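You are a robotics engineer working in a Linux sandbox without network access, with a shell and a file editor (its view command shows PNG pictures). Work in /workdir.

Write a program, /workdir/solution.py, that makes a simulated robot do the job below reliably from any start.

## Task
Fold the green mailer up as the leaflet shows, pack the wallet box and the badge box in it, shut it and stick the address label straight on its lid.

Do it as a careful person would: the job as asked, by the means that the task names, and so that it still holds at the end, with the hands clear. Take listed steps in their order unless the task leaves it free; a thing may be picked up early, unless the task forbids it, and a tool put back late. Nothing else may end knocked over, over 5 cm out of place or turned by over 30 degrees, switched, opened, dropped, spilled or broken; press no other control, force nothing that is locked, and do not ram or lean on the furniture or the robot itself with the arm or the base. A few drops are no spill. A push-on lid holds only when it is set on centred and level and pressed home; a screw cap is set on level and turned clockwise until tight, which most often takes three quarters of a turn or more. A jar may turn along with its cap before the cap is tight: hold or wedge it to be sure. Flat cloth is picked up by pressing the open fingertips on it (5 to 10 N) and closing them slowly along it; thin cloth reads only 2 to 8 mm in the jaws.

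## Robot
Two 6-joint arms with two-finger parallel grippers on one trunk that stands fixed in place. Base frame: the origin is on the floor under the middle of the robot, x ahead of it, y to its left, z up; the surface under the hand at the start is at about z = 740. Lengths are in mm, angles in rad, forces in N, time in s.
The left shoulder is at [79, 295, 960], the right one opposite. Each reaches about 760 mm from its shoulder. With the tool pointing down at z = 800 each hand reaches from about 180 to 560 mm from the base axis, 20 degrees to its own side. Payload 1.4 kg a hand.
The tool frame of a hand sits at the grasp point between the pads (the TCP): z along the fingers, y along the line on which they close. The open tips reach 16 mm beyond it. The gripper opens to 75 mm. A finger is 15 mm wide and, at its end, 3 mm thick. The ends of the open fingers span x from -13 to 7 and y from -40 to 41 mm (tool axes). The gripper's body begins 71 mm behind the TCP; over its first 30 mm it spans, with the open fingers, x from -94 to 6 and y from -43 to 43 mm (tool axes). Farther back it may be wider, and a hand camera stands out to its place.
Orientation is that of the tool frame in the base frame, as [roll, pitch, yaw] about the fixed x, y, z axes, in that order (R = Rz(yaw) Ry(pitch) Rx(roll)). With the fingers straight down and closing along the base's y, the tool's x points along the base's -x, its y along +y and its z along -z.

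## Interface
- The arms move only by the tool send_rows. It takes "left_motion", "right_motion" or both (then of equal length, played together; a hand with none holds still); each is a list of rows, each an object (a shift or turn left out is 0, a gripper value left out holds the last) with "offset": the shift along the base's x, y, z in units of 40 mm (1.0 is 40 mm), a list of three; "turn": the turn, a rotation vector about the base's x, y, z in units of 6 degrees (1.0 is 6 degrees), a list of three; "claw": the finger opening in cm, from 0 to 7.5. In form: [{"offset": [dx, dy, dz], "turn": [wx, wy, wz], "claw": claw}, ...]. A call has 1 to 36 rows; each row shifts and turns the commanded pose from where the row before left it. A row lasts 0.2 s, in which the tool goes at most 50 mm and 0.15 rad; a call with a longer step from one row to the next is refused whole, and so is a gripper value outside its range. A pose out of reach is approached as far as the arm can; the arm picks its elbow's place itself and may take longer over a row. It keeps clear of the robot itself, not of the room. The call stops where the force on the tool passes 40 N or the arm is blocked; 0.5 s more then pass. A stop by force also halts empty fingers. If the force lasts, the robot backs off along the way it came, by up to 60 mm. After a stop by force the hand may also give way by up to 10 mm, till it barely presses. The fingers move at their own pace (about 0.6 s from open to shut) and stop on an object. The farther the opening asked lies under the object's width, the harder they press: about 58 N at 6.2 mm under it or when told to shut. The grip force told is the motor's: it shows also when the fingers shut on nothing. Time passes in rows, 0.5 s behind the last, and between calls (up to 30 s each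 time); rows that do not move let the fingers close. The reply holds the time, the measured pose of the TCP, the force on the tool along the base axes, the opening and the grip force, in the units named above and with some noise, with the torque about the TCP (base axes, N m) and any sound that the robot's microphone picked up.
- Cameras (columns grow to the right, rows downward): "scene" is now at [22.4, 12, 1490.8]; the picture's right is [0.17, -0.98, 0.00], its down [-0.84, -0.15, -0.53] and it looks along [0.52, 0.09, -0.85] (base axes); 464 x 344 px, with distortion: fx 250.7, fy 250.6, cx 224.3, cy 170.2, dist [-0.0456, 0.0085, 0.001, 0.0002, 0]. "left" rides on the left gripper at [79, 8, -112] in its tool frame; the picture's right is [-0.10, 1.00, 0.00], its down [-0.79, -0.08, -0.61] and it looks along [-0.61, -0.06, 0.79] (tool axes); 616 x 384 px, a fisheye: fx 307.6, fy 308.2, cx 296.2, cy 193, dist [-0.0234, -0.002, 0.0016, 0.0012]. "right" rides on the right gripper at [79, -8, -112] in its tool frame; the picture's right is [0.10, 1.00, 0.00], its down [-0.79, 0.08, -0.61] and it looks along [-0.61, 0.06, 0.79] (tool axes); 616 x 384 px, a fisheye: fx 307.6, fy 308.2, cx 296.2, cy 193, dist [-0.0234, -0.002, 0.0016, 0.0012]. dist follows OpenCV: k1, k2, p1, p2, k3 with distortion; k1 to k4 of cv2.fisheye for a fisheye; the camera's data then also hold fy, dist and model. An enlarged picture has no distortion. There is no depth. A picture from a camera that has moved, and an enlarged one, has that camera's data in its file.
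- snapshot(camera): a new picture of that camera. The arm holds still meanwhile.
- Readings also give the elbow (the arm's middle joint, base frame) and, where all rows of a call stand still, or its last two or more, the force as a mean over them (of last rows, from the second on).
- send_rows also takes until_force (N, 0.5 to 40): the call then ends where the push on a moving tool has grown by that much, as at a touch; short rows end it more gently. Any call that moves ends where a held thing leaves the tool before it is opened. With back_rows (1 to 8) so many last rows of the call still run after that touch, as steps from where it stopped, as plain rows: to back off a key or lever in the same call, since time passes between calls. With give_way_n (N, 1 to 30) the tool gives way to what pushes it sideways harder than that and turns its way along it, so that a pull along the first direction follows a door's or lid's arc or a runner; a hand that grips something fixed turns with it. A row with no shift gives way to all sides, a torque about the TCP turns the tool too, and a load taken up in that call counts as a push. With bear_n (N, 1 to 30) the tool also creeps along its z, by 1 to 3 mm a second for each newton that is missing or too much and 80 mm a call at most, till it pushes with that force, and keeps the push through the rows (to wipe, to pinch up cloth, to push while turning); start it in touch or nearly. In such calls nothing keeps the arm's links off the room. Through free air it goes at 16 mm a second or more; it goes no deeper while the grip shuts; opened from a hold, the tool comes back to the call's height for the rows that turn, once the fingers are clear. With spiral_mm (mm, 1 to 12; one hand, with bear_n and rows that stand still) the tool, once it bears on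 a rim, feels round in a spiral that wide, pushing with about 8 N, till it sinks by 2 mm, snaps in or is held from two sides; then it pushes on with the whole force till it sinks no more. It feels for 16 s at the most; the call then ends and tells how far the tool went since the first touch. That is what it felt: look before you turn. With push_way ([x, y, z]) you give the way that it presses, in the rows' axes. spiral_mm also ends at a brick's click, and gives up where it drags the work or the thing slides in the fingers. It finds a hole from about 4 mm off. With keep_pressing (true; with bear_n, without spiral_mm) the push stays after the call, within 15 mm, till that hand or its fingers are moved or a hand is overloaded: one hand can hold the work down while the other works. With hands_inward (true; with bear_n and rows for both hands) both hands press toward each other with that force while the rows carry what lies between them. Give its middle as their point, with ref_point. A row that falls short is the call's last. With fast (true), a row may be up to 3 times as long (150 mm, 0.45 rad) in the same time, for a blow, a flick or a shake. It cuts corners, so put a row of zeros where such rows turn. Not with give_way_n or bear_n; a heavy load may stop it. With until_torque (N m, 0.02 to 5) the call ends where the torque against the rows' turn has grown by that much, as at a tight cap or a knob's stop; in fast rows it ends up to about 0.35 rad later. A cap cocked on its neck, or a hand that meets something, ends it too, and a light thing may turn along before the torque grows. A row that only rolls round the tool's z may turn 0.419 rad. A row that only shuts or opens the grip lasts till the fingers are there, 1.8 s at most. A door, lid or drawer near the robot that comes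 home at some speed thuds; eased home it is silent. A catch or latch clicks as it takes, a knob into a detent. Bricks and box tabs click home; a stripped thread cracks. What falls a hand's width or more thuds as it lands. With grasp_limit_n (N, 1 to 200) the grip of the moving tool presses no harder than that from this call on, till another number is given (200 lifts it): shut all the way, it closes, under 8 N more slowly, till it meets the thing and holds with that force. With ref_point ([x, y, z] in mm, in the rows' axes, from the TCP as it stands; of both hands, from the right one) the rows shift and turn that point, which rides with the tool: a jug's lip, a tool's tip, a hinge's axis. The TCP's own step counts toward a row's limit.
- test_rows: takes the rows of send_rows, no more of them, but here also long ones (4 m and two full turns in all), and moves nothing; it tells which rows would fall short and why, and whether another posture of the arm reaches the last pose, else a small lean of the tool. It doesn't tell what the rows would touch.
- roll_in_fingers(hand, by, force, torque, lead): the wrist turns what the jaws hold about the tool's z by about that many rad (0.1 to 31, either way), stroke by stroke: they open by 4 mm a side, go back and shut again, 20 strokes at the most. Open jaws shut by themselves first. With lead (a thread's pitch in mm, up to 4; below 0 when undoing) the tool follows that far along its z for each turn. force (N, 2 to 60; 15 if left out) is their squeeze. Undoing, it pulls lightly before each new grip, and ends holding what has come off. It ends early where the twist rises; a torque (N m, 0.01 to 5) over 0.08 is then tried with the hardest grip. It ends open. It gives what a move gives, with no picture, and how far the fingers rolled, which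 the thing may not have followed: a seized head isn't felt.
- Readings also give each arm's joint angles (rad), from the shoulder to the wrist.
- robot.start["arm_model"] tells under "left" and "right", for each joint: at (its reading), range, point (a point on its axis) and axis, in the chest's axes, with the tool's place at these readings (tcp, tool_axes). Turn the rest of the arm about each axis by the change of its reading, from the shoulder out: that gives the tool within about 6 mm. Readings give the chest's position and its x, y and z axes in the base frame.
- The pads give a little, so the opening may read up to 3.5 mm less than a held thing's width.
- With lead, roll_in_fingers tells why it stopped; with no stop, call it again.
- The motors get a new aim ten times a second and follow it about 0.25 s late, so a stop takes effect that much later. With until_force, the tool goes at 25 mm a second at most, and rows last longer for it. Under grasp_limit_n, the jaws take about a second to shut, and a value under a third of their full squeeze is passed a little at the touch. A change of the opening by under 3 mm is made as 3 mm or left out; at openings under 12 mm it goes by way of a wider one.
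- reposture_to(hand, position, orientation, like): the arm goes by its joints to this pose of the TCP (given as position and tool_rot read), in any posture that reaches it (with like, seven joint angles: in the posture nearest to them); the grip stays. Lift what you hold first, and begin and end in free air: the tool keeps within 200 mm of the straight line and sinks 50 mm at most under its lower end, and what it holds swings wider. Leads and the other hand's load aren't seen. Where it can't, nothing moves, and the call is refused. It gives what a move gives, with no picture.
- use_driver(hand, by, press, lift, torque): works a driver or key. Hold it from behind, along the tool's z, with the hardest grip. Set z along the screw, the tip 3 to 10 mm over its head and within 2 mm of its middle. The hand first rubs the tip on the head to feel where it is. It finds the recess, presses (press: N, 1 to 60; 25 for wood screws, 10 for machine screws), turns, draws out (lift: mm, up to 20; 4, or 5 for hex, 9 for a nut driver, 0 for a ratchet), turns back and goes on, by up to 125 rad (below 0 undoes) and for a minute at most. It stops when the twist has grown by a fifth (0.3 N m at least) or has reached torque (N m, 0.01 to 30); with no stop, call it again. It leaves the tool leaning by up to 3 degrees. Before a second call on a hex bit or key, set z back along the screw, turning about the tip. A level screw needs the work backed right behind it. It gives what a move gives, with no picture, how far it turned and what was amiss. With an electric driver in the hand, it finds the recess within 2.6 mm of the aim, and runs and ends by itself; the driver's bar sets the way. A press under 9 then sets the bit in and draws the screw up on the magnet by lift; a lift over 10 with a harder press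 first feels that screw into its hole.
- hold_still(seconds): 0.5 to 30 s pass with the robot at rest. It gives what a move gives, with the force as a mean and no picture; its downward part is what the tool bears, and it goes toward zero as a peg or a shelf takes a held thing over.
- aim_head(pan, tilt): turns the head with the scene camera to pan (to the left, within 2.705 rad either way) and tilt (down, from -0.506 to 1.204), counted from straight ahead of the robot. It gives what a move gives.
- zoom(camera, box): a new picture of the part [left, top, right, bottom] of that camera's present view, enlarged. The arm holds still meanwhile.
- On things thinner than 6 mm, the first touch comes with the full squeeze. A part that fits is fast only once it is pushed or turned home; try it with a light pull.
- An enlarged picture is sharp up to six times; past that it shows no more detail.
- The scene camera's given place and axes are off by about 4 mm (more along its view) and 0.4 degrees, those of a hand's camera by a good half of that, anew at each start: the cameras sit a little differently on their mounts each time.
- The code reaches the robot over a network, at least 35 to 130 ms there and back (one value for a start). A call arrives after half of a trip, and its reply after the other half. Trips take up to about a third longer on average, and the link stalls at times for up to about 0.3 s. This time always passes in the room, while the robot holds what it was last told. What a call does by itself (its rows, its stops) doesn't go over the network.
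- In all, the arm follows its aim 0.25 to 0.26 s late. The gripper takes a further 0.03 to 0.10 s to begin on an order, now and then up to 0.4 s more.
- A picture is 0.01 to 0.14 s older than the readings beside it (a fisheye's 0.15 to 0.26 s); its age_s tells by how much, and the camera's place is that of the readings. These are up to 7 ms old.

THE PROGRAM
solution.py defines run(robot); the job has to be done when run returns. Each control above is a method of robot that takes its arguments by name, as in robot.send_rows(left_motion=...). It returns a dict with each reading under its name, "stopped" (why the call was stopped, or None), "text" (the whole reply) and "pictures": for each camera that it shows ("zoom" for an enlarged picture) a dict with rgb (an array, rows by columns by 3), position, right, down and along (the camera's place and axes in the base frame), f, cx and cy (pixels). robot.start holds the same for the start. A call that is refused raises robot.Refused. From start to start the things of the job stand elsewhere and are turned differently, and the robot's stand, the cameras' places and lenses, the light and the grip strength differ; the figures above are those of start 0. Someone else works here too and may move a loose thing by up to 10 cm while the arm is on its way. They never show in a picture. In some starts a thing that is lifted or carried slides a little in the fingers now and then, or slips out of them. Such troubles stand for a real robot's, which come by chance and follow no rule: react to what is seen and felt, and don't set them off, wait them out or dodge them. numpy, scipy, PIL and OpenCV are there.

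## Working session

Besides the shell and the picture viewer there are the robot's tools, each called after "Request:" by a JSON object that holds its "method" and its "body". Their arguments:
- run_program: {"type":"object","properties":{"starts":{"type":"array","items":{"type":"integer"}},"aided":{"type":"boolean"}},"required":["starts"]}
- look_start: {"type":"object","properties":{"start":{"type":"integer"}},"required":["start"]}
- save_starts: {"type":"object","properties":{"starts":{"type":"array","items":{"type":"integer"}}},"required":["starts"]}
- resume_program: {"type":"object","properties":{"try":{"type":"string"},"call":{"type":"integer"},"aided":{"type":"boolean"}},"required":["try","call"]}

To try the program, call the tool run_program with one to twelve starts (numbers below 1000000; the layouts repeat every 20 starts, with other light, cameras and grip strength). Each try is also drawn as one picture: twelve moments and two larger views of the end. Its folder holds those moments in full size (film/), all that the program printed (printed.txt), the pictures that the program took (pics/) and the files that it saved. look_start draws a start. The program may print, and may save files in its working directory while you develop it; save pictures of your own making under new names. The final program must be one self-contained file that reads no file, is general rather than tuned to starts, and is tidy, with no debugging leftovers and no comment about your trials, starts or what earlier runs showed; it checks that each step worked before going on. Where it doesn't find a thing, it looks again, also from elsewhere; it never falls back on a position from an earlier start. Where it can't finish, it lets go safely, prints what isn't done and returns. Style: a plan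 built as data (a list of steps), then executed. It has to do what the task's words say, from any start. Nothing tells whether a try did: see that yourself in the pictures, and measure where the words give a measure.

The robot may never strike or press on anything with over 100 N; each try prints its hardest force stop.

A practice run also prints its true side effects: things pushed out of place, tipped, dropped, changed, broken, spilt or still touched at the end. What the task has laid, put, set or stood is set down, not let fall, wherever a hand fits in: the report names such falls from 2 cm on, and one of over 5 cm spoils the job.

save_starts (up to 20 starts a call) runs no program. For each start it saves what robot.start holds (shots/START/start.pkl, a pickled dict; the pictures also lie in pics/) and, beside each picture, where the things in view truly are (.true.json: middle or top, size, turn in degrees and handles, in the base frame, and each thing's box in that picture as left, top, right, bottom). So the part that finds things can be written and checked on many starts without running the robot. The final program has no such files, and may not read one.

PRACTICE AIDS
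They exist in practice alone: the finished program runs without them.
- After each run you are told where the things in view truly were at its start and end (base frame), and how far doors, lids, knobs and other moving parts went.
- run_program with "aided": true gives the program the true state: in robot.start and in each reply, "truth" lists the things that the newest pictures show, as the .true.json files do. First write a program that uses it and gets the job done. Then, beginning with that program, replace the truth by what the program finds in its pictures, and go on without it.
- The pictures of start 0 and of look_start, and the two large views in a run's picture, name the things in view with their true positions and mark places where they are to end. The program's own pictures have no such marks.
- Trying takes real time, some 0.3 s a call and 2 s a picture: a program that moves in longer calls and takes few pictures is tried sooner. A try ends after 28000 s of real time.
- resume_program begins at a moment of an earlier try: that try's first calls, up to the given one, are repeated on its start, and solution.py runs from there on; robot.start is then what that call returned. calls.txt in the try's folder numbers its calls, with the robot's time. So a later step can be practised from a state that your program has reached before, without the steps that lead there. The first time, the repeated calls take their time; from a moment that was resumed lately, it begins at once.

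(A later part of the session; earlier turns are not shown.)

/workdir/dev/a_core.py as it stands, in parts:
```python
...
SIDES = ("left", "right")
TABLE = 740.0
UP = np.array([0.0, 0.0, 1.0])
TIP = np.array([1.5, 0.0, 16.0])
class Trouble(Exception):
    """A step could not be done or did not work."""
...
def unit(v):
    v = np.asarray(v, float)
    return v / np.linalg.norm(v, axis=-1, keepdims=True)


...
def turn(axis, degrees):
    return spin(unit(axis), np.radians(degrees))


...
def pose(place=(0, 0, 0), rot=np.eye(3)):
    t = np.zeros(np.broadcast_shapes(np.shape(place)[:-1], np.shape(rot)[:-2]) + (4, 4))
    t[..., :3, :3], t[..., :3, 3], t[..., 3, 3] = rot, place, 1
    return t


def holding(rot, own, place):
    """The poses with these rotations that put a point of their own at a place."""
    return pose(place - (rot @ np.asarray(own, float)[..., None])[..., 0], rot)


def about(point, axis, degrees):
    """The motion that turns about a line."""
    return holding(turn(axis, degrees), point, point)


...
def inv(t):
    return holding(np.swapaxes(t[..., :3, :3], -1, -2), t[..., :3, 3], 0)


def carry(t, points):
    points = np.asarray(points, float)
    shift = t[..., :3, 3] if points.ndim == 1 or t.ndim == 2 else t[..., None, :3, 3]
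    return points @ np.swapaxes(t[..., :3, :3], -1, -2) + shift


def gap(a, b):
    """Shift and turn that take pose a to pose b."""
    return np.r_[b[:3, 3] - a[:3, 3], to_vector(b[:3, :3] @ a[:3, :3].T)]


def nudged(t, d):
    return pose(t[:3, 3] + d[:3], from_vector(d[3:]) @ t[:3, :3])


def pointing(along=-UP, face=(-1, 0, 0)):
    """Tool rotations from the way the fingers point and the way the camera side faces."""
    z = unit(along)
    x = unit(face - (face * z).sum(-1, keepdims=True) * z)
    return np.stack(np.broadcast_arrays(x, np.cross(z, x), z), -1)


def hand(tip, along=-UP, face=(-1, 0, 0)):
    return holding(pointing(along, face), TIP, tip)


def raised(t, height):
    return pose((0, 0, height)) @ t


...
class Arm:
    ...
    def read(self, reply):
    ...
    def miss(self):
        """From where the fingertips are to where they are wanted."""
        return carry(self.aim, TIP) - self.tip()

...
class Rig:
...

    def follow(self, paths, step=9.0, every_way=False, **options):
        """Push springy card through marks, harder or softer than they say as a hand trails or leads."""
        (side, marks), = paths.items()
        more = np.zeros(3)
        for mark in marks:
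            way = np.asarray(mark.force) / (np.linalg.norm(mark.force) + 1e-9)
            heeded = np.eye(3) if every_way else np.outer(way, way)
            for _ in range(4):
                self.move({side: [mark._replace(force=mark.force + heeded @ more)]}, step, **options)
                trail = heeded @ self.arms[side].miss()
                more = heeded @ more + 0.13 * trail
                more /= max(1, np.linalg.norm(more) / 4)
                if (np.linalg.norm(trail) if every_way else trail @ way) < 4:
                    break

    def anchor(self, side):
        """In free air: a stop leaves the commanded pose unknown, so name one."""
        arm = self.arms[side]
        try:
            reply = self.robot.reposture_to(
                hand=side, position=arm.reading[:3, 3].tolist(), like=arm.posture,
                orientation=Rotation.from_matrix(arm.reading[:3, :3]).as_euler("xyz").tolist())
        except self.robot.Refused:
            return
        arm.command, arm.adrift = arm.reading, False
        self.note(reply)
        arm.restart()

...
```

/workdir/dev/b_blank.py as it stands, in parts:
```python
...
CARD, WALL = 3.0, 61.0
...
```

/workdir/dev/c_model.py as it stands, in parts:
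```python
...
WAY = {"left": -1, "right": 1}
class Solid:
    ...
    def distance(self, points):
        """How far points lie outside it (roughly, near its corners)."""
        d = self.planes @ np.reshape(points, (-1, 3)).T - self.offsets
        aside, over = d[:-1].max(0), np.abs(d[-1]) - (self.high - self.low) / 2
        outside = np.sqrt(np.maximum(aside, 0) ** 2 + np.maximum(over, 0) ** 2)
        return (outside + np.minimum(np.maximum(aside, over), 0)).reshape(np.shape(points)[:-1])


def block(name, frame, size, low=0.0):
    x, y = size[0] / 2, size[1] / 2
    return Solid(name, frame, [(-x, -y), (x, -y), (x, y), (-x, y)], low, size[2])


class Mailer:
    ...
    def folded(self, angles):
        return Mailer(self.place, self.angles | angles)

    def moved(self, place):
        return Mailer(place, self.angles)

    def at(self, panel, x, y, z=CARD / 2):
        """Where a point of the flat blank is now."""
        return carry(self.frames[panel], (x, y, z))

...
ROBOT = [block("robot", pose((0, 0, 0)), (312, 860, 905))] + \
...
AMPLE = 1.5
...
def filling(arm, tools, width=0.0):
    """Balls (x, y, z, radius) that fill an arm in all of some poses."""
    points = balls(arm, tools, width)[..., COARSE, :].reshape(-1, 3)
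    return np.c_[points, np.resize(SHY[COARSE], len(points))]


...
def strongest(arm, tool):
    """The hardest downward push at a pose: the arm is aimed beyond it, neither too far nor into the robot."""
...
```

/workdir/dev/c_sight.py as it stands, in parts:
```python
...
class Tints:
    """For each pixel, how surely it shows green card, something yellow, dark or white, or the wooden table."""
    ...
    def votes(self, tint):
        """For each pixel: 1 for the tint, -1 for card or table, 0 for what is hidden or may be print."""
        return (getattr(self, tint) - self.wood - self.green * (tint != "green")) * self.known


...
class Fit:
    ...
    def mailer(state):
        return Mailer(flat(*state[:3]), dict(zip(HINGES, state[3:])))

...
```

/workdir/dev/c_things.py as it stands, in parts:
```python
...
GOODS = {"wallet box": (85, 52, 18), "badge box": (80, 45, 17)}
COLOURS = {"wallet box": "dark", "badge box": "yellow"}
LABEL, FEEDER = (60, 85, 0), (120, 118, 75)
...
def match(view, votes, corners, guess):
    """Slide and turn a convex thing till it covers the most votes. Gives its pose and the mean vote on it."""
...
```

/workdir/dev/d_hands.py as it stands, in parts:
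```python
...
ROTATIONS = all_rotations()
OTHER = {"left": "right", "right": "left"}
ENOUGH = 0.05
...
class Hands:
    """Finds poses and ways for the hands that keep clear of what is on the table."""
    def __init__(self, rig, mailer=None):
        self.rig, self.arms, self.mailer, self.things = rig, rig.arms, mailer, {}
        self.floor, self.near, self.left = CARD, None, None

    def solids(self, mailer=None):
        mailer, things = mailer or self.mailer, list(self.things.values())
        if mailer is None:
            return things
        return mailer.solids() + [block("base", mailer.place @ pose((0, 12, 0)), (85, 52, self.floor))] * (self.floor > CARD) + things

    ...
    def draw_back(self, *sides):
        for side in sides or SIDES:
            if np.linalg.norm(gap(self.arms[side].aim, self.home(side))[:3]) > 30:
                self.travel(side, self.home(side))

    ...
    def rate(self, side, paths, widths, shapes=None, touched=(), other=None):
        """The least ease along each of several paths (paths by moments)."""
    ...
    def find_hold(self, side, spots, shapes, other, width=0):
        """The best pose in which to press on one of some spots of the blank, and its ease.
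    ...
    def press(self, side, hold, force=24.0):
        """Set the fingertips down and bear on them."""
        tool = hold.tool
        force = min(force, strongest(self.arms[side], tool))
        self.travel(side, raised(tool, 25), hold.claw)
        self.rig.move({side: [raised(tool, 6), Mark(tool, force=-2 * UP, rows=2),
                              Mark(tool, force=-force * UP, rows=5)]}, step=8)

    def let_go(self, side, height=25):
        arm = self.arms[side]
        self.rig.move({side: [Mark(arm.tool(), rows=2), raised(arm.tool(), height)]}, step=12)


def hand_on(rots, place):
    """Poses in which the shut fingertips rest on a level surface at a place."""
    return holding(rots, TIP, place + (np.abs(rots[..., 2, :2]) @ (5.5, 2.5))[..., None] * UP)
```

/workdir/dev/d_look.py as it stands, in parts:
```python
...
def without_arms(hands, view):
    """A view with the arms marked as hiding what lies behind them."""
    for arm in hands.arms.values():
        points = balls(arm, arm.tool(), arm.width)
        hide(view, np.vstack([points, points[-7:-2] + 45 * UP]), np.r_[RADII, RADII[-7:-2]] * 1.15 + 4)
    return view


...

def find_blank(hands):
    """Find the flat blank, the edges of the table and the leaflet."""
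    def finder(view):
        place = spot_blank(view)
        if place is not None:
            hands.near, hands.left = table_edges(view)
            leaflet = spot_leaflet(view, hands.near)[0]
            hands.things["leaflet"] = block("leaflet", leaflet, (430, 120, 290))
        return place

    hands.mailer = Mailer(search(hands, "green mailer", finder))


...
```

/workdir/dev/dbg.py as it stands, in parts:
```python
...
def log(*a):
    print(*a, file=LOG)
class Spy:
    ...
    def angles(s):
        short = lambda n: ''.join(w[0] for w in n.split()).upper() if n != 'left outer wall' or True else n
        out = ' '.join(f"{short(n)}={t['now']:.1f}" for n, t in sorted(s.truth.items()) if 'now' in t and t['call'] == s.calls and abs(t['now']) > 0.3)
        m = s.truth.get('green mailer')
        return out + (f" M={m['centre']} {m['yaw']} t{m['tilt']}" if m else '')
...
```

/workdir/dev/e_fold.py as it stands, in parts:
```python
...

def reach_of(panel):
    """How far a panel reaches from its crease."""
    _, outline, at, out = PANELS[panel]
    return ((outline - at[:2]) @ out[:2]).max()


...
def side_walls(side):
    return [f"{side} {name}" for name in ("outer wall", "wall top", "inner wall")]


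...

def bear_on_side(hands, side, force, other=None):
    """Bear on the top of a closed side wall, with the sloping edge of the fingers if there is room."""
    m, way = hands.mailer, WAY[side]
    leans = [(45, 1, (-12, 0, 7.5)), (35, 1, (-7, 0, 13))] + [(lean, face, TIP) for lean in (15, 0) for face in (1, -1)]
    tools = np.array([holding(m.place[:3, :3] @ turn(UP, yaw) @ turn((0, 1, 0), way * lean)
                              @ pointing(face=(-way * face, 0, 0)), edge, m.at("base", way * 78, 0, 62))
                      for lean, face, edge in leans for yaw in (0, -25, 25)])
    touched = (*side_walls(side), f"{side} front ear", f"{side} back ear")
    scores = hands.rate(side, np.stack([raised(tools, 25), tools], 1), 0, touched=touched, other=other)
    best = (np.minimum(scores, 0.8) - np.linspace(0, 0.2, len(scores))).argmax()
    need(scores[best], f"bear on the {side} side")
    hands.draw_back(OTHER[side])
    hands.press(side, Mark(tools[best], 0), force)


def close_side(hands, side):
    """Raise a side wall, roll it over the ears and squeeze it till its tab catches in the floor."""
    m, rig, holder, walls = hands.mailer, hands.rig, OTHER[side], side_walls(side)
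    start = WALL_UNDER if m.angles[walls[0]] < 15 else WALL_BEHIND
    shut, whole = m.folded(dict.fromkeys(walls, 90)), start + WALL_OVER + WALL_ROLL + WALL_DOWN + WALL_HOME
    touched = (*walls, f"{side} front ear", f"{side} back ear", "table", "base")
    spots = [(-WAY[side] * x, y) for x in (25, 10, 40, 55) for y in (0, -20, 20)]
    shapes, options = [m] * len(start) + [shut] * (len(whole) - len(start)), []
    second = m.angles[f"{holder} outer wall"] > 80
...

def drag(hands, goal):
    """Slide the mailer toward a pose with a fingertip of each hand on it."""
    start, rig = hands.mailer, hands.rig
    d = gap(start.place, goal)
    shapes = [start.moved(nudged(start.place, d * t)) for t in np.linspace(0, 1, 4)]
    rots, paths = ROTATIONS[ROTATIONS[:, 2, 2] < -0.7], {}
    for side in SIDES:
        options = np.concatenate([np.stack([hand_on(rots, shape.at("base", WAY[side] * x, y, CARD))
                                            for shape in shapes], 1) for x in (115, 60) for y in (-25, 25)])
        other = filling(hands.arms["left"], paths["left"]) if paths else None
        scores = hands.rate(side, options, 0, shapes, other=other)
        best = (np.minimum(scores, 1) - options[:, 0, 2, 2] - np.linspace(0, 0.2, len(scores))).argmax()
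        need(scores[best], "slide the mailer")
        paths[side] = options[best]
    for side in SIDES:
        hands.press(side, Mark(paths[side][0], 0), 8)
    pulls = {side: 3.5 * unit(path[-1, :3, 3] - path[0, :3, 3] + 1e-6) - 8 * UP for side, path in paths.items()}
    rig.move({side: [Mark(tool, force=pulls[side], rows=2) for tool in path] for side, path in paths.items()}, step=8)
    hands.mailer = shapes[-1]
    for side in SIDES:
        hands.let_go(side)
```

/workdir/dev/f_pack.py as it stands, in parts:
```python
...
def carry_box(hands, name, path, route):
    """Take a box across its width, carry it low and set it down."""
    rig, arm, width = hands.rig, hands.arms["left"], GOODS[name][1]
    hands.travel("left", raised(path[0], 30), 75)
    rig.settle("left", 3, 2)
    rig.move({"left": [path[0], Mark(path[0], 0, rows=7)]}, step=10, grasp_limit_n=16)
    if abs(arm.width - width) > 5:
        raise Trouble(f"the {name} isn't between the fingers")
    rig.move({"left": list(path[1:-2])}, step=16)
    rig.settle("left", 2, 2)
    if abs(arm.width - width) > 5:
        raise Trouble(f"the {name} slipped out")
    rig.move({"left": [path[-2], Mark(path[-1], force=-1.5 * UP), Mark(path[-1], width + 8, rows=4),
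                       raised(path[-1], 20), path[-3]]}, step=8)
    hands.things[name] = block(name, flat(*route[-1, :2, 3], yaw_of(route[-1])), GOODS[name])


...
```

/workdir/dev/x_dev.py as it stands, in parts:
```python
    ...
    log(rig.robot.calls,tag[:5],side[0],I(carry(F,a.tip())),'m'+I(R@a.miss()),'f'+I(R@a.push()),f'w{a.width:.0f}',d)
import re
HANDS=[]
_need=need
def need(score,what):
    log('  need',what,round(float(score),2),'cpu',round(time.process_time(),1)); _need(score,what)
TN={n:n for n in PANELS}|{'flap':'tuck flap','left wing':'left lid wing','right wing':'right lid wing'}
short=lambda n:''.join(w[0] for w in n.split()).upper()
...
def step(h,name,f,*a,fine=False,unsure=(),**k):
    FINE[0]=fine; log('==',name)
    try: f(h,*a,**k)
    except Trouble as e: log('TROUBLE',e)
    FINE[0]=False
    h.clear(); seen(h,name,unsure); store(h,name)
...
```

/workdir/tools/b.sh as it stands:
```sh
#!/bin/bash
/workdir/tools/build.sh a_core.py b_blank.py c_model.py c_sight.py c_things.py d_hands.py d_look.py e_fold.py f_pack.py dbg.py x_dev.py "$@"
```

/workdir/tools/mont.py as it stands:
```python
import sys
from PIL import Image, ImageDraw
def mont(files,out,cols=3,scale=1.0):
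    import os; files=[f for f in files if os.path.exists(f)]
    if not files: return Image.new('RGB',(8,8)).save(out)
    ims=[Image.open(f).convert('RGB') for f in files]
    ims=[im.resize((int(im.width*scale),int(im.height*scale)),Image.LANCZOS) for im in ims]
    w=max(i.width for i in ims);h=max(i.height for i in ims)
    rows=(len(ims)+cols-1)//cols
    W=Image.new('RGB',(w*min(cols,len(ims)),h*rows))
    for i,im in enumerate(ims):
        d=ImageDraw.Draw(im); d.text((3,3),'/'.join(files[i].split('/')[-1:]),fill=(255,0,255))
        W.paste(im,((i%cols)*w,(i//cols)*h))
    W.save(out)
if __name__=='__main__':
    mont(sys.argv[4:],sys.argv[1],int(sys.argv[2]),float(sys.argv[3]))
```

```bash
cd /workdir; python3 tools/mont.py /tmp/m.png 3 1 runs/085_start14/{a,c,h}.png; cat runs/085_start14/log.txt | grep -v "^[0-9]" | cut -c1-170; cat dev/e3[1-5].py | head -70
```

```text
a [19.4 -3.  84. ] -1.0 26 [805.0, 843.0] tip [ 16.1 -24.1  96.6] push [-1.6 -0.9  0.5] 0.3 [435, 33] -96
b [13.3 -2.6 73. ] -1.0 15 [801.0, 825.0] tip [ 12.6 -27.5  78.1] push [-1.4 -1.   0.6] 0.3 [435, 33] -96
c [13.5 -3.6 69. ] -1.0 9 [801.0, 817.0] tip [ 11.8 -28.8  69.9] push [-1.  -0.7  0.4] 0.3 [435, 33] -96
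[0.9]
d [13.6 -4.6 68. ] 0.0 9 [800.0, 816.0] tip [ 12.  -29.1  68. ] push [-1.2 -0.8  0.6] 0.3 [435.0, 33.0, 741.0] -96.0
e [13.6 -4.6 64. ] 0.0 3 [799.0, 809.0] tip [ 15.9 -30.7  67.1] push [-0.8 -0.4 -0.1] 8.6 [435.0, 33.0, 741.0] -96.0
f [13.6 -4.6 62. ] 0.0 3 [799.0, 806.0] tip [ 16.6 -41.2  67.1] push [-2.5 -1.4  0.9] 8.6 [435.0, 33.0, 741.0] -96.0
   ! 522 ["right hand out of reach, approached as far as the arm can: row 8 (row 8: the arm would meet the robot's body; short by 4.0 mm and 0.0 rad)"]
def run(robot):
  try:
    h=resume(robot,'073_start14/rp'); true_things(h)
    for n in GOODS:
        step(h,n[0],pack,n,fine=False); t=h.rig.robot.truth[n]; log(n,carry(inv(h.mailer.place),t['centre']),wrap(t['yaw']-yaw_of(h.mailer.place),180),t['tilt'])
    step(h,'flap',fold_flap,'right',fine=True,unsure=('flap','lid'))
    step(h,'wr',fold_wing,'right',fine=True,unsure=('right wing','lid'))
    HOLD[0]=30
    step(h,'wl',fold_wing,'left',fine=True,unsure=('left wing','lid'))
  except SystemExit: log('gave up')
def run(robot):
  try:
    h=resume(robot,'075_start14/b')
    until(h,'flap','flap',80,fold_tab,'right','flap',tries=1,fine=True,also=('lid',))
    for s in SIDES: until(h,'w'+s[0],s+' wing',84,fold_tab,s,s+' wing',tries=1,fine=True,also=('lid',))
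    step(h,'tuck',tuck_flap,'right',fine=True,unsure=('flap','lid'))
  except SystemExit: log('gave up')
def run(robot):
  try:
    h=resume(robot,'077_start14/wr0')
    step(h,'lid',shut_lid,fine=True,unsure=('flap','lid'))
  except SystemExit: log('gave up')
def run(robot):
    h=resume(robot,'078_start14/lid'); rig=h.rig
    h.mailer=h.mailer.folded({'lid':73,'flap':101}); m=h.mailer
    def tell(tag):
        rig.look('scene'); log(tag,rig.arms['left'].push(),carry(inv(m.place),rig.arms['left'].tip()),' '.join(w for w in rig.robot.angles().split() if w.split('=')[0] in('L','TF','BW','FW','LLW','RLW')),rig.robot.truth['lid']['centre'],rig.robot.truth['tuck flap']['centre'])
    rot=m.place[:3,:3]@turn((1,0,0),8)@turn((0,1,0),-10)@pointing(face=(0,-1,0))
    up=hand_on(rot,m.at('lid',0,185,0)); down=hand_on(rot,m.at('base',0,-25,61))
    top=strongest(rig.arms['left'],down); log('strongest',top,rig.arms['left'].solve(down)[1])
    h.travel('left',raised(up,20),0)
    for f,t in ((2,0),(8,0),(16,0),(28,0),(3,10),(3,30)):
        rig.move({'left':[up,Mark(down,force=-2*UP,rows=4),Mark(down,force=-f*UP,rows=3)]},step=8)
        if t: rig.wait(t)
        log(f,t,[w for w in rig.robot.angles().split() if w[:2]=='L='])
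        rig.move({'left':[Mark(down,rows=3),raised(down,40)]},step=8); tell('up')
    h.clear(); shot(h,'end'); store(h,'end')
def cam_pose(arm,target,look,dist,up=UP):
    """tool pose whose camera looks along look at target"""
    z=unit(look); x=unit(np.cross(z,up)); cam=pose(target-z*dist,np.column_stack([x,np.cross(z,x),z]))
    return cam@inv(arm.lens())
def run(robot):
    h=resume(robot,'081_start14/end'); rig=h.rig
    h.mailer=h.mailer.folded({'lid':91,'flap':89}); true_things(h)
    t=rig.robot.truth['address label']; L=flat(*t['centre'][:2],t['yaw'],815)
    sc=rig.look('scene'); keep(rig.zoom('scene',sc,carry(L,[(-70,-70,0),(70,-70,-75),(-70,110,0),(70,110,0),(-70,-70,-75)])),'s')
    arm=rig.arms['right']
    for i,(look,dist) in enumerate((((0,0.5,-1),200),((0,1,-0.45),190),((-0.8,0.9,-0.5),200))):
        tool=cam_pose(arm,carry(L,(0,-10,0)),L[:3,:3]@look,dist); log(arm.solve(tool)[1],carry(inv(L)@tool,TIP))
        if arm.solve(tool)[1]<0.05 or carry(tool,TIP)[2]<760: continue
        h.travel('right',tool,60); v=rig.look('right'); keep(v,f'v{i}')
        keep(rig.zoom('right',v,carry(L,[(-45,-60,0),(45,-60,-20),(-45,60,0),(45,60,0)])),f'z{i}')
    h.clear()
```

View /tmp/m.png

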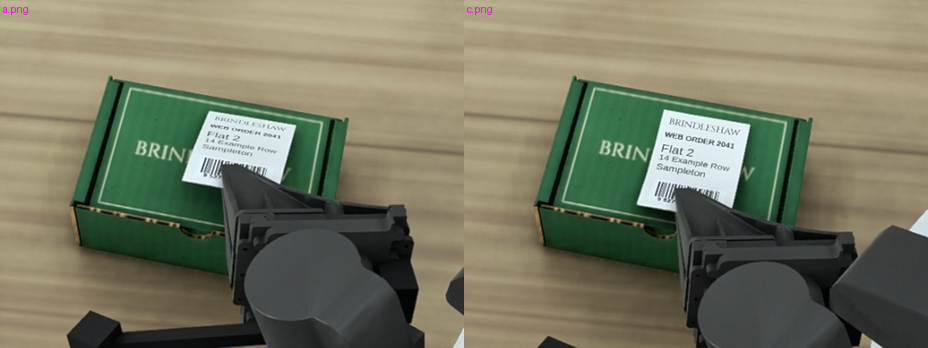

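```bash
cd /workdir; python3 - <<'E'
import re
def sub(f,a,b,n=1):
    s=open(f).read(); assert a in s,(f,a); open(f,'w').write(s.replace(a,b) if n==0 else s.replace(a,b,n))
def between(f,a,b,new):
    s=open(f).read(); i=s.index(a); j=s.index(b,i) if b else len(s); open(f,'w').write(s[:i]+new+s[j:])
sub('dev/a_core.py','import re\n','import copy\nimport re\n')
between('dev/a_core.py','    def follow(','    def anchor','''    def follow(self, paths, step=9.0, every_way=False, **options):
        """Push through marks against a load, harder or softer than they say as a hand trails or leads."""
        more = {side: np.zeros(3) for side in paths}
        for marks in zip(*paths.values()):
            ways = [np.asarray(mark.force) / (np.linalg.norm(mark.force) + 1e-9) for mark in marks]
            heeded = [np.eye(3) if every_way else np.outer(way, way) for way in ways]
            for _ in range(4):
                self.move({side: [mark._replace(force=mark.force + heed @ more[side])]
                           for side, mark, heed in zip(paths, marks, heeded)}, step, **options)
                trails = [heed @ self.arms[side].miss() for side, heed in zip(paths, heeded)]
                for side, heed, trail in zip(paths, heeded, trails):
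                    more[side] = heed @ more[side] + 0.13 * trail
                    more[side] /= max(1, np.linalg.norm(more[side]) / 4)
                if max(np.linalg.norm(trail) if every_way else trail @ way for trail, way in zip(trails, ways)) < 4:
                    break

''')
sub('dev/d_hands.py','''        self.floor, self.near, self.left = CARD, None, None
''','''        self.floor, self.near, self.left, self.label = CARD, None, None, None
        self.room = AMPLE

    def need(self, room, what):
        self.room = min(self.room, room)
        if room < ENOUGH:
            raise Trouble(f"there is no room to {what}")
''')
sub('dev/d_hands.py','''def hand_on(''','''class Idle:
    """A rig that only pretends to move, and sees nothing."""

    def __init__(self, rig):
        self.arms = copy.deepcopy(rig.arms)

    def move(self, paths, *_, **__):
        for side, path in paths.items():
            arm = self.arms[side]
            for mark in (mark if isinstance(mark, Mark) else Mark(mark) for mark in path):
                arm.aim, arm.wanted = mark.tool, np.asarray(mark.force, float)
                arm.width = arm.width if mark.claw is None else mark.claw

    def wait(self, *_):
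        pass

    def look(self, *_):
        raise Trouble("nothing is seen in a rehearsal")

    follow, settle, zoom = move, wait, look


class Rehearsal(Hands):
    """Goes through a step with the mailer at some place, moving nothing, to learn how much room it has."""

    def __init__(self, hands, place):
        vars(self).update(vars(hands), things=dict(hands.things), room=AMPLE)
        self.rig, self.mailer = Idle(hands.rig), hands.mailer.moved(place)
        self.arms = self.rig.arms

    def travel(self, side, goal, claw=0.0):
        self.rig.move({side: [Mark(goal, claw)]})

    def room_for(self, act, *args):
        try:
            act(self, *args)
        except Trouble:
            pass
        return self.room


def hand_on(''')
between('dev/e_fold.py','def need(','def reach_of','')
for f in ('dev/e_fold.py','dev/f_pack.py'):
    s=open(f).read(); s=re.sub(r'(?<![\w.])need\(','hands.need(',s); open(f,'w').write(s)
sub('dev/e_fold.py','hands.need(min(score, room), f"swing the {wall} to {end}")','hands.need(min(score, room, (end - 70) / 72), f"swing the {wall} up")')
between('dev/e_fold.py','\n\ndef drag(',None,'')
between('dev/e_fold.py','def bear_on_side','def close_side','''def on_wall_top(mailer, side):
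    """Poses that bear on the top of a closed side wall: with the fingers' sloping edge, and then with their tips."""
    way = WAY[side]
    leans = [(45, 1, (-12, 0, 7.5)), (35, 1, (-7, 0, 13))] + [(lean, face, TIP) for lean in (15, 0) for face in (1, -1)]
    return np.array([holding(mailer.place[:3, :3] @ turn(UP, yaw) @ turn((0, 1, 0), way * lean)
                             @ pointing(face=(-way * face, 0, 0)), edge, mailer.at("base", way * 78, 0, 62))
                     for lean, face, edge in leans for yaw in (0, -25, 25)])


def closed_side(side):
    return (*side_walls(side), f"{side} front ear", f"{side} back ear")


def bear_on_side(hands, side, force, other=None):
    tools = on_wall_top(hands.mailer, side)
    scores = hands.rate(side, np.stack([raised(tools, 25), tools], 1), 0, touched=closed_side(side), other=other)
    best = (np.minimum(scores, 0.8) - np.linspace(0, 0.2, len(scores))).argmax()
    hands.need(scores[best], f"bear on the {side} side")
    hands.draw_back(OTHER[side])
    hands.press(side, Mark(tools[best], 0), force)


''')
sub('dev/x_dev.py','''_need=need
def need(score,what):
    log('  need',what,round(float(score),2),'cpu',round(time.process_time(),1)); _need(score,what)
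''','''_need=Hands.need
def need(h,score,what):
    if type(h) is Hands: log('  need',what,round(float(score),2))
    _need(h,score,what)
Hands.need=need
''')
E
cat > dev/e_move.py <<'E'


# ---------------------------------------------------------------- sliding things about

UPRIGHT = ROTATIONS[ROTATIONS[:, 2, 2] < -0.6]


def between(start, goal, count):
    return np.array([nudged(start, gap(start, goal) * t) for t in np.linspace(0, 1, count)])


def pull(hands, paths, force):
    """Bear on something with the fingertips of one hand or both, and draw it along their paths."""
    for side, path in paths.items():
        hands.press(side, Mark(path[0], 0), force)
    marks = {side: [Mark(b, force=0.4 * force * unit(b[:3, 3] - a[:3, 3] + 1e-6) - force * UP) for a, b in zip(path, path[1:])]
             for side, path in paths.items()}
    hands.rig.move(marks, step=8)
    hands.rig.follow({side: path[-1:] for side, path in marks.items()}, every_way=True)
    for side in paths:
        hands.let_go(side)


def drag(hands, goal):
    """Slide the mailer to a pose with a hand on each side of it."""
    start, paths = hands.mailer, {}
    shapes = [start.moved(place) for place in between(start.place, goal, 4)]
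    for side in SIDES:
        wall = start.angles[f"{side} outer wall"]
        if wall > 80:
            options = np.stack([on_wall_top(shape, side) for shape in shapes], 1)
        else:
            options = np.concatenate([np.stack([hand_on(UPRIGHT, shape.at("base", WAY[side] * x, y, CARD)) for shape in shapes], 1)
                                      for x in (115, 60)[wall > 10:] for y in (-25, 25)])
        other = filling(hands.arms["left"], paths["left"]) if paths else None
        scores = hands.rate(side, options, 0, shapes, closed_side(side) * (wall > 80), other)
        best = (np.minimum(scores, 1) - options[:, 0, 2, 2] * (wall < 80) - np.linspace(0, 0.2, len(scores))).argmax()
        hands.need(scores[best], "slide the mailer")
        paths[side] = options[best]
    pull(hands, paths, 8)
    hands.mailer = shapes[-1]


def clearance(hands, places):
    """For each of some places: how far the mailer would lie from the things around it, and its base from the table's edge."""
    own = np.vstack([np.linspace(solid.corners(), np.roll(solid.corners(), 1, 0), 4).reshape(-1, 3)
                     for solid in hands.mailer.moved(np.eye(4)).solids()])
    points, base = carry(places, own), carry(places, block("base", pose(), (166, 103, 0)).corners())
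    gaps = [solid.distance(points).min(-1) for solid in [*hands.things.values(), ROBOT[0]]]
    return np.min(gaps + [base[..., 0].min(-1) - hands.near], 0)


def make_room(hands, best, act, *args):
    """Unless a step has room where the mailer lies, slide that to a place near the step's best one where it has."""
    here = hands.mailer.place
    spots = np.array([(best[0] + x, best[1] + y, best[2] + yaw) for x in range(-120, 61, 15)
                      for y in range(-80, 121, 20) for yaw in range(-30, 31, 10)], float)
    places, scale = pose(np.c_[spots[:, :2], np.full(len(spots), TABLE)], turn(UP, spots[:, 2])), (45, 60, 20)
    room = Rehearsal(hands, here).room_for(act, *args) - (clearance(hands, here) < -5)
    if room > 0.55:
        return False
    costs = np.linalg.norm((spots - best) / scale, axis=1) + 0.3 * (16 - clearance(hands, places)).clip(0)
    goal, room = None, room + 0.15
    for _ in range(12):
        pick = costs.argmin()
        found = Rehearsal(hands, places[pick]).room_for(act, *args)
        if found > room and Rehearsal(hands, here).room_for(drag, places[pick]) > ENOUGH:
            goal, room = places[pick], found
        if room > 0.75 and goal is not None:
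            break
        costs += 2.5 * np.exp(-np.linalg.norm((spots - spots[pick]) / scale, axis=1) ** 2 * 1.5)
    if goal is not None:
        drag(hands, goal)
    return goal is not None


def parking(hands, name, places):
    """How badly a box would lie at some places: it belongs well left of the work, in easy reach and by itself."""
    reach = np.linalg.norm(places[..., :2] - hands.arms["left"].shoulder[:2], axis=-1)
    faults = [min(400, hands.left - 65) - places[..., 1], places[..., 1] - hands.left + 50, hands.near + 55 - places[..., 0],
              reach - 420, 200 - reach] + [85 - hands.things[other].distance(places) for other in GOODS
                                           if other != name and other in hands.things]
    return np.clip(faults, 0, None).sum(0)


def park(hands, name):
    """Slide a box off the blank and out of the way."""
    box = hands.things[name]
    start = box.frame[:3, 3]
    goals = np.array([(x, y, TABLE) for x in range(240, 541, 15) for y in range(300, 521, 15)], float)
    tracks = np.linspace(start, goals, 12, axis=1)[:, 2:]
    others = [solid.distance(tracks) for other, solid in hands.things.items() if other != name]
    blank = np.min([solid.distance(tracks) for solid in hands.mailer.solids()], 0)
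    lying = min(solid.distance(start) for solid in hands.mailer.solids())
    bumps = (50 - np.min(others, 0)).clip(0).max(1) + (min(lying, 50) - blank).clip(0).max(1)
    goal = goals[(parking(hands, name, goals) + bumps + 0.15 * np.linalg.norm(goals - start, axis=1)).argmin()]
    options = np.stack([hand_on(UPRIGHT, top + box.high * UP) for top in np.linspace(start, goal, 3)], 1)
    scores = hands.rate("left", np.concatenate([raised(options[:, :1], 25), options], 1), 0, touched=(name,))
    best = (np.minimum(scores, 1) - 0.5 * options[:, 0, 2, 2]).argmax()
    hands.need(scores[best], f"slide the {name} aside")
    come_over(hands, name, raised(options[best, 0], 25), 0)
    pull(hands, {"left": options[best]}, 6)
    hands.things[name] = block(name, pose(goal - start) @ box.frame, GOODS[name])
E
python3 - <<'E'
def sub(f,a,b,n=1):
    s=open(f).read(); assert a in s,(f,a); open(f,'w').write(s.replace(a,b) if n==0 else s.replace(a,b,n))
import os; os.chdir('/workdir')
sub('dev/d_look.py','def find_blank(','''def come_over(hands, name, tool, claw):
    """Bring the left hand over a box and see that this still lies where it did."""
    hands.travel("left", tool, claw)
    view, box = without_arms(hands, hands.rig.look("left")), hands.things[name]
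    place, share = match(view, Tints(view).votes(COLOURS[name]), carry(inv(box.frame), box.corners()), box.frame)
    if share < 0.15 or np.linalg.norm(carry(place @ inv(box.frame), box.corners()) - box.corners(), axis=1).max() > 14:
        raise Trouble(f"the {name} isn't where it was")
    return place @ inv(box.frame)


def find_blank(''')
sub('dev/f_pack.py','''    hands.travel("left", raised(path[0], 30), 75)
    rig.settle("left", 3, 2)
    rig.move({"left": [path[0], Mark(path[0], 0, rows=7)]}, step=10, grasp_limit_n=16)
''','''    grasp = come_over(hands, name, raised(path[0], 30), 75) @ path[0]
    rig.move({"left": [raised(grasp, 22)]}, step=8)
    rig.settle("left", 3, 2)
    rig.move({"left": [grasp, Mark(grasp, 0, rows=7)]}, step=10, grasp_limit_n=16)
''')
open('dev/f_pack.py','a').write('''

def press_lid(hands):
    """Press the lid home near its front edge, which wedges its flap behind the front wall."""
    m = hands.mailer
    shut = m.folded({"lid": 90})
    rots = ROTATIONS[ROTATIONS[:, 2, 2] < -0.8]
    paths = np.stack([hand_on(rots, place) for place in (m.at("lid", 0, 185, 0) + 20 * UP, shut.at("lid", 0, 185, 0))], 1)
    merits = {side: np.minimum(hands.rate(side, paths, 0, [m, shut], ("lid", "flap")), 1) - 2 * rots[:, 2, 2] for side in SIDES}
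    side = max(SIDES, key=lambda side: merits[side].max())
    above, down = paths[merits[side].argmax()]
    hands.need(merits[side].max() + 2 * down[2, 2], "press the lid home")
    force = min(22, strongest(hands.arms[side], down))
    hands.travel(side, above)
    hands.rig.move({side: [Mark(down, force=-2 * UP, rows=4), Mark(down, force=-force * UP, rows=4)]}, step=8)
    hands.rig.wait(4)
    hands.rig.move({side: [Mark(down, rows=3), raised(down, 40)]}, step=8)
    hands.mailer = shut
''')
E
cat > dev/g_label.py <<'E'


# ---------------------------------------------------------------- the label

ON_LID = pose((12, 0, WALL))


class Pinch:
    """The jaws on the label's free end, in its frame, with the fingers turned from its length by a slant."""

    def __init__(self, slant, face):
        self.slant, self.along = slant, turn(UP, slant) @ (0, 1, 0)
        self.point = np.array([14 * np.sin(np.radians(slant)), -28.5, 0])
        self.grip = hand(self.point, self.along, face * np.cross(self.along, UP))

    def tool(self, pitch, height=0.0, back=0.0, width=0.0):
        """The pose with the fingers pitched down and the lower fingertip at a height over the pinch."""
        tipped = about(self.point, np.cross(UP, self.along), pitch)
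        return pose(height * UP - back * self.along + width / 2 * tipped[:3, 2]) @ tipped @ self.grip

    def picking(self, pitch):
        under = 14 * np.tan(np.radians(pitch)) + 6
        width = max((under + 10) / np.cos(np.radians(pitch)), 26)
        steps = [(-under, 40, width), (-under, 0, width), (-2, 0, width), (0, 0, 0), (15, -4, 0), (35, -9, 0), (70, -19, 0)]
        return np.array([self.tool(pitch, *step) for step in steps]), [step[2] for step in steps]

    def laying(self, pitch):
        hover = 82 * np.sin(np.radians(pitch)) + 10
        return np.array([self.tool(pitch, *step) for step in ((hover + 25, 0), (hover, 0), (5, 0), (9, 0), (9, 24), (35, 28))])


def best_pitch(hands, frame, paths, widths, touched=()):
    """The merit and the ease of the best of some paths of the right hand, which get steeper, and its index."""
    scores = hands.rate("right", frame @ np.array(paths), widths, touched=touched)
    merits = np.minimum(scores, 0.8) - 0.06 * np.arange(len(paths))
    return merits.max(), scores[merits.argmax()], merits.argmax()


def plan_label(hands):
    """The best pinch for both taking the label and laying it, with the ease and the hand's pitch for each."""
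    options, picks, lays = [], (20, 30, 40, 50), (20, 28, 36)
    for pinch in (Pinch(slant, face) for slant in range(-75, 76, 15) for face in (1, -1)):
        paths, widths = zip(*map(pinch.picking, picks))
        picking = best_pitch(hands, hands.label, paths, np.max(widths, 0), ("feeder",))
        if picking[1] > -0.3:
            laying = best_pitch(hands, hands.mailer.place @ ON_LID, list(map(pinch.laying, lays)), 0, ("lid", "flap", "front wall"))
            options.append((min(picking[0], laying[0]) + 0.3 * (picking[0] + laying[0]) - abs(pinch.slant) / 400,
                            min(picking[1], laying[1]), pinch, picks[picking[2]], lays[laying[2]]))
    return max(options, key=lambda option: option[0], default=(0, -1, None, 0, 0))[1:]


def aim_label(hands, pinch, hover):
    """With the label held over the lid: see how it lies in the fingers, and give the motion that puts it right."""
    rig, wanted, fix = hands.rig, hands.mailer.place @ ON_LID, np.eye(4)
    corners = carry(inv(pinch.grip), block("label", pose(), LABEL).corners())
    for _ in range(3):
        rig.move({"right": [fix @ hover]}, step=8)
        rig.settle("right")
        tool = hands.arms["right"].tool()
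        close = without_arms(hands, rig.zoom(rig.scene, carry(tool, corners), 12))
        seen, share = match(close, Tints(close).votes("white"), corners, tool)
        if share < 0.3:
            raise Trouble("the label isn't between the fingers")
        middle, meant = carry(seen, corners.mean(0)), carry(hover, corners.mean(0))
        across = inv(wanted)[:3, :3] @ (carry(seen, corners[1]) - carry(seen, corners[0]))
        straight = inv(wanted)[:3, :3] @ (carry(hover, corners[1]) - carry(hover, corners[0]))
        skew = np.degrees(np.arctan2(straight[1], straight[0]) - np.arctan2(across[1], across[0]))
        fix = pose((meant - middle) * (1, 1, 0)) @ about(middle, UP, skew) @ fix
        if np.linalg.norm((meant - middle)[:2]) < 2 and abs(skew) < 1:
            break
    return fix


def lay_label(hands):
    """Peel the label off by its free end, lay it on the lid and let it go once the other hand holds it down."""
    rig, arm = hands.rig, hands.arms["right"]
    score, pinch, pick, lay = plan_label(hands)
    hands.need(score, "take the label to the lid")
    path, widths = pinch.picking(pick)
    path, laying = hands.label @ path, hands.mailer.place @ ON_LID @ pinch.laying(lay)
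    hold, room = hands.find_hold("left", [(12, 17)], [], filling(arm, laying[2:]), 30)
    hands.need(room, "hold the label down")
    hands.travel("right", path[0], widths[0])
    rig.settle("right", 2, 2)
    check_label(hands)
    rig.move({"right": [path[1], path[2], Mark(path[3], 0, rows=8, gradual=True), Mark(path[3], rows=3)]}, step=6, grasp_limit_n=25)
    rig.move({"right": list(path[4:])}, step=5)
    hands.travel("right", laying[0])
    _, _, down, opened, away, off = aim_label(hands, pinch, laying[1]) @ laying
    rig.move({"right": [down]}, step=4)
    hands.press("left", hold, 8)
    rig.move({"right": [Mark(down, 8, rows=3), opened, away, off]}, step=4, slips=1)
    hands.draw_back("right")
    hands.let_go("left")


def smooth_label(hands):
    """Dab the label down all over, from its middle outward, while the other hand keeps the mailer still."""
    m = hands.mailer
    spots = sorted(((x, y) for x in range(-24, 25, 12) for y in np.linspace(-37, 37, 7)), key=np.linalg.norm)
    places = carry(m.place @ ON_LID, np.c_[spots, np.zeros(len(spots))])
    hold, room = hands.find_hold("left", [(-55, 0)], [], np.c_[places + 10 * UP, np.full(len(spots), 8)], 50)
    rots = ROTATIONS[ROTATIONS[:, 2, 2] < -0.75]
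    scores = hands.rate("right", np.stack([hand_on(rots, place) for place in places[-4:]], 1), 0,
                        other=filling(hands.arms["left"], hold.tool, 50))
    best = (np.minimum(scores, 0.8) - rots[:, 2, 2]).argmax()
    hands.need(min(room, scores[best]), "smooth the label")
    tools = [hand_on(rots[best], place) for place in places]
    hands.press("left", hold, 10)
    hands.travel("right", raised(tools[0], 20))
    hands.rig.move({"right": [mark for tool in tools for mark in (
        raised(tool, 9), raised(tool, 7), Mark(tool, force=-7 * UP, rows=2), Mark(tool, force=-7 * UP), Mark(raised(tool, 9), rows=2))]}, step=20)
E
sed -i 's/e_fold.py f_pack.py dbg.py/e_fold.py e_move.py f_pack.py g_label.py h_plan.py dbg.py/' tools/b.sh; cat tools/build.sh; sed -n 1,12p runs/081_start14/log.txt | cut -c1-150; grep -n "SEEN" runs/07[0-8]*/log.txt | tail -12 | cut -c1-220
```

```text
#!/bin/bash
cd /workdir/dev; cat "$@" > ../solution.py; cd ..; python3 -m py_compile solution.py && date
strongest 29.219812408045236 0.8016494338161306
460 run l 3,-26,60 m-3,1,2 f0,0,-1 w0 BW=91 FW=89 L=91 LIW=85 LLW=88 LOW=89 LWT=94 M=[435,33,741]-96 RFE=89 RIW=98 RLW=89 RWT=80 TF=88 t0
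2 0 ['L=91.0']
461 run l 2,-26,96 m-2,1,7 f-1,0,3 w0 L=71 RLW=88 TF=102
up [-0.2  0.7  2.7] [  2.2 -25.8  95.6] BW=91.0 FW=89.3 LLW=88.5 L=71.1 RLW=88.5 TF=102.9 [438.0, 33.0, 816.0] [389.0, 38.0, 805.0]
463 run l 3,-26,58 m-3,1,4 f0,0,-7 w0 L=91 LLW=89 RLW=89 TF=88
8 0 ['L=91.5']
464 run l 2,-25,97 m-2,0,5 f-1,0,2 w0 
up [-0.3  0.6  2.1] [  2.2 -25.1  97.4] BW=91.2 FW=89.3 LLW=89.0 L=91.2 RLW=89.0 TF=88.4 [436.0, 33.0, 798.0] [387.0, 39.0, 770.0]
466 run l 0,-28,57 m0,3,5 f0,0,-15 w0 
16 0 ['L=91.5']
467 run l 3,-25,97 m-3,0,6 f-1,0,2 w0 
runs/075_start14/log.txt:6:SEEN FW=89? BW=88? LFE=90? LBE=89 LOW=91 LWT=89(95) LIW=89(84) RFE=84(89) RBE=81? ROW=90 RWT=89(80) RIW=89? [432.  32.] -96 [431.0, 36.0, 742.0] -95.0 3s
runs/075_start14/log.txt:16:SEEN FW=89? BW=88? LFE=90? LBE=89 LOW=90 LWT=89(95) LIW=89(84) RFE=84(89) RBE=81? ROW=90 RWT=89(80) RIW=89? [433.  32.] -96 [432.0, 36.0, 742.0] -96.0 3s
runs/075_start14/log.txt:36:SEEN FW=89? BW=89? F=11 LFE=90? LBE=89 LOW=90 LWT=90(95) LIW=89(84) RFE=84(89) RBE=81? ROW=90 RWT=90(80) RIW=89? [433.  30.] -97 [432.0, 35.0, 741.0] -97.0 3s
runs/075_start14/log.txt:51:SEEN FW=89? BW=90? L=6? F=10? LFE=90? LBE=89 LOW=90 LWT=90(95) LIW=89(85) RFE=86(89) RBE=81? ROW=89 RWT=90(80) RIW=89(99) RW=4 [427.  26.] -104 [426.0, 30.0, 741.0] -103.0 3s
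runs/075_start14/log.txt:66:SEEN FW=89? BW=90? F=11? LFE=90? LBE=89 LOW=91 LWT=90(95) LIW=89(85) LW=104 RFE=85(89) RBE=81? ROW=90 RWT=90(80) RIW=89(99) [427.  27.] -101 [426.0, 31.0, 741.0] -100.0 4s
runs/076_start14/log.txt:34:SEEN FW=89? BW=89? F=58 LFE=89? LBE=89 LOW=90 LWT=89(95) LIW=89(84) RFE=84(89) RBE=81? ROW=91 RWT=89(80) RIW=89? [441.  31.] -95 [440.0, 35.0, 741.0] -95.0 4s
runs/076_start14/log.txt:61:SEEN FW=89? BW=89? F=58 LFE=89? LBE=89 LOW=91 LWT=89(95) LIW=89(85) RFE=84(89) RBE=81? ROW=90 RWT=90(80) RIW=89? RW=91 [441.  31.] -96 [440.0, 35.0, 741.0] -96.0 4s
runs/076_start14/log.txt:89:SEEN FW=88 BW=86(89) L=-0(-8) F=47(54) LFE=89? LBE=89 LOW=90 LWT=90(95) LIW=89(85) LW=72 RFE=84? RBE=81? ROW=90? RWT=90? RIW=89? RW=35? [452.  76.] -85 [449.0, 81.0, 741.0] -86.0 12s
runs/077_start14/log.txt:25:SEEN FW=89? BW=89? F=87 LFE=90? LBE=89? LOW=91 LWT=90(95) LIW=90(85) RFE=84(89) RBE=81? ROW=90 RWT=90(80) RIW=89(99) [435.  30.] -96 [434.0, 34.0, 741.0] -96.0 4s
runs/077_start14/log.txt:43:SEEN FW=89? BW=89? F=88 LFE=90? LBE=89? LOW=90 LWT=89(95) LIW=90(85) LW=86 RFE=84(89) RBE=81? ROW=90 RWT=90(80) RIW=88(99) [436.  29.] -96 [435.0, 34.0, 741.0] -96.0 4s
runs/077_start14/log.txt:61:SEEN FW=89 BW=90? F=88 LFE=90? LBE=89? LOW=90 LWT=90(95) LIW=90(85) LW=87 RFE=84(89) RBE=81? ROW=90 RWT=91(80) RIW=89? RW=87 [436.  29.] -97 [435.0, 34.0, 741.0] -96.0 5s
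runs/078_start14/log.txt:33:SEEN FW=89? BW=93? L=105? F=90(102) LFE=90? LBE=89? LOW=91 LWT=90(94) LIW=90(85) LW=90 RFE=84(89) RBE=81? ROW=90 RWT=91(80) RIW=88(99) RW=90 [436.  30.] -97 [435.0, 33.0, 741.0] -96.0 4s
```

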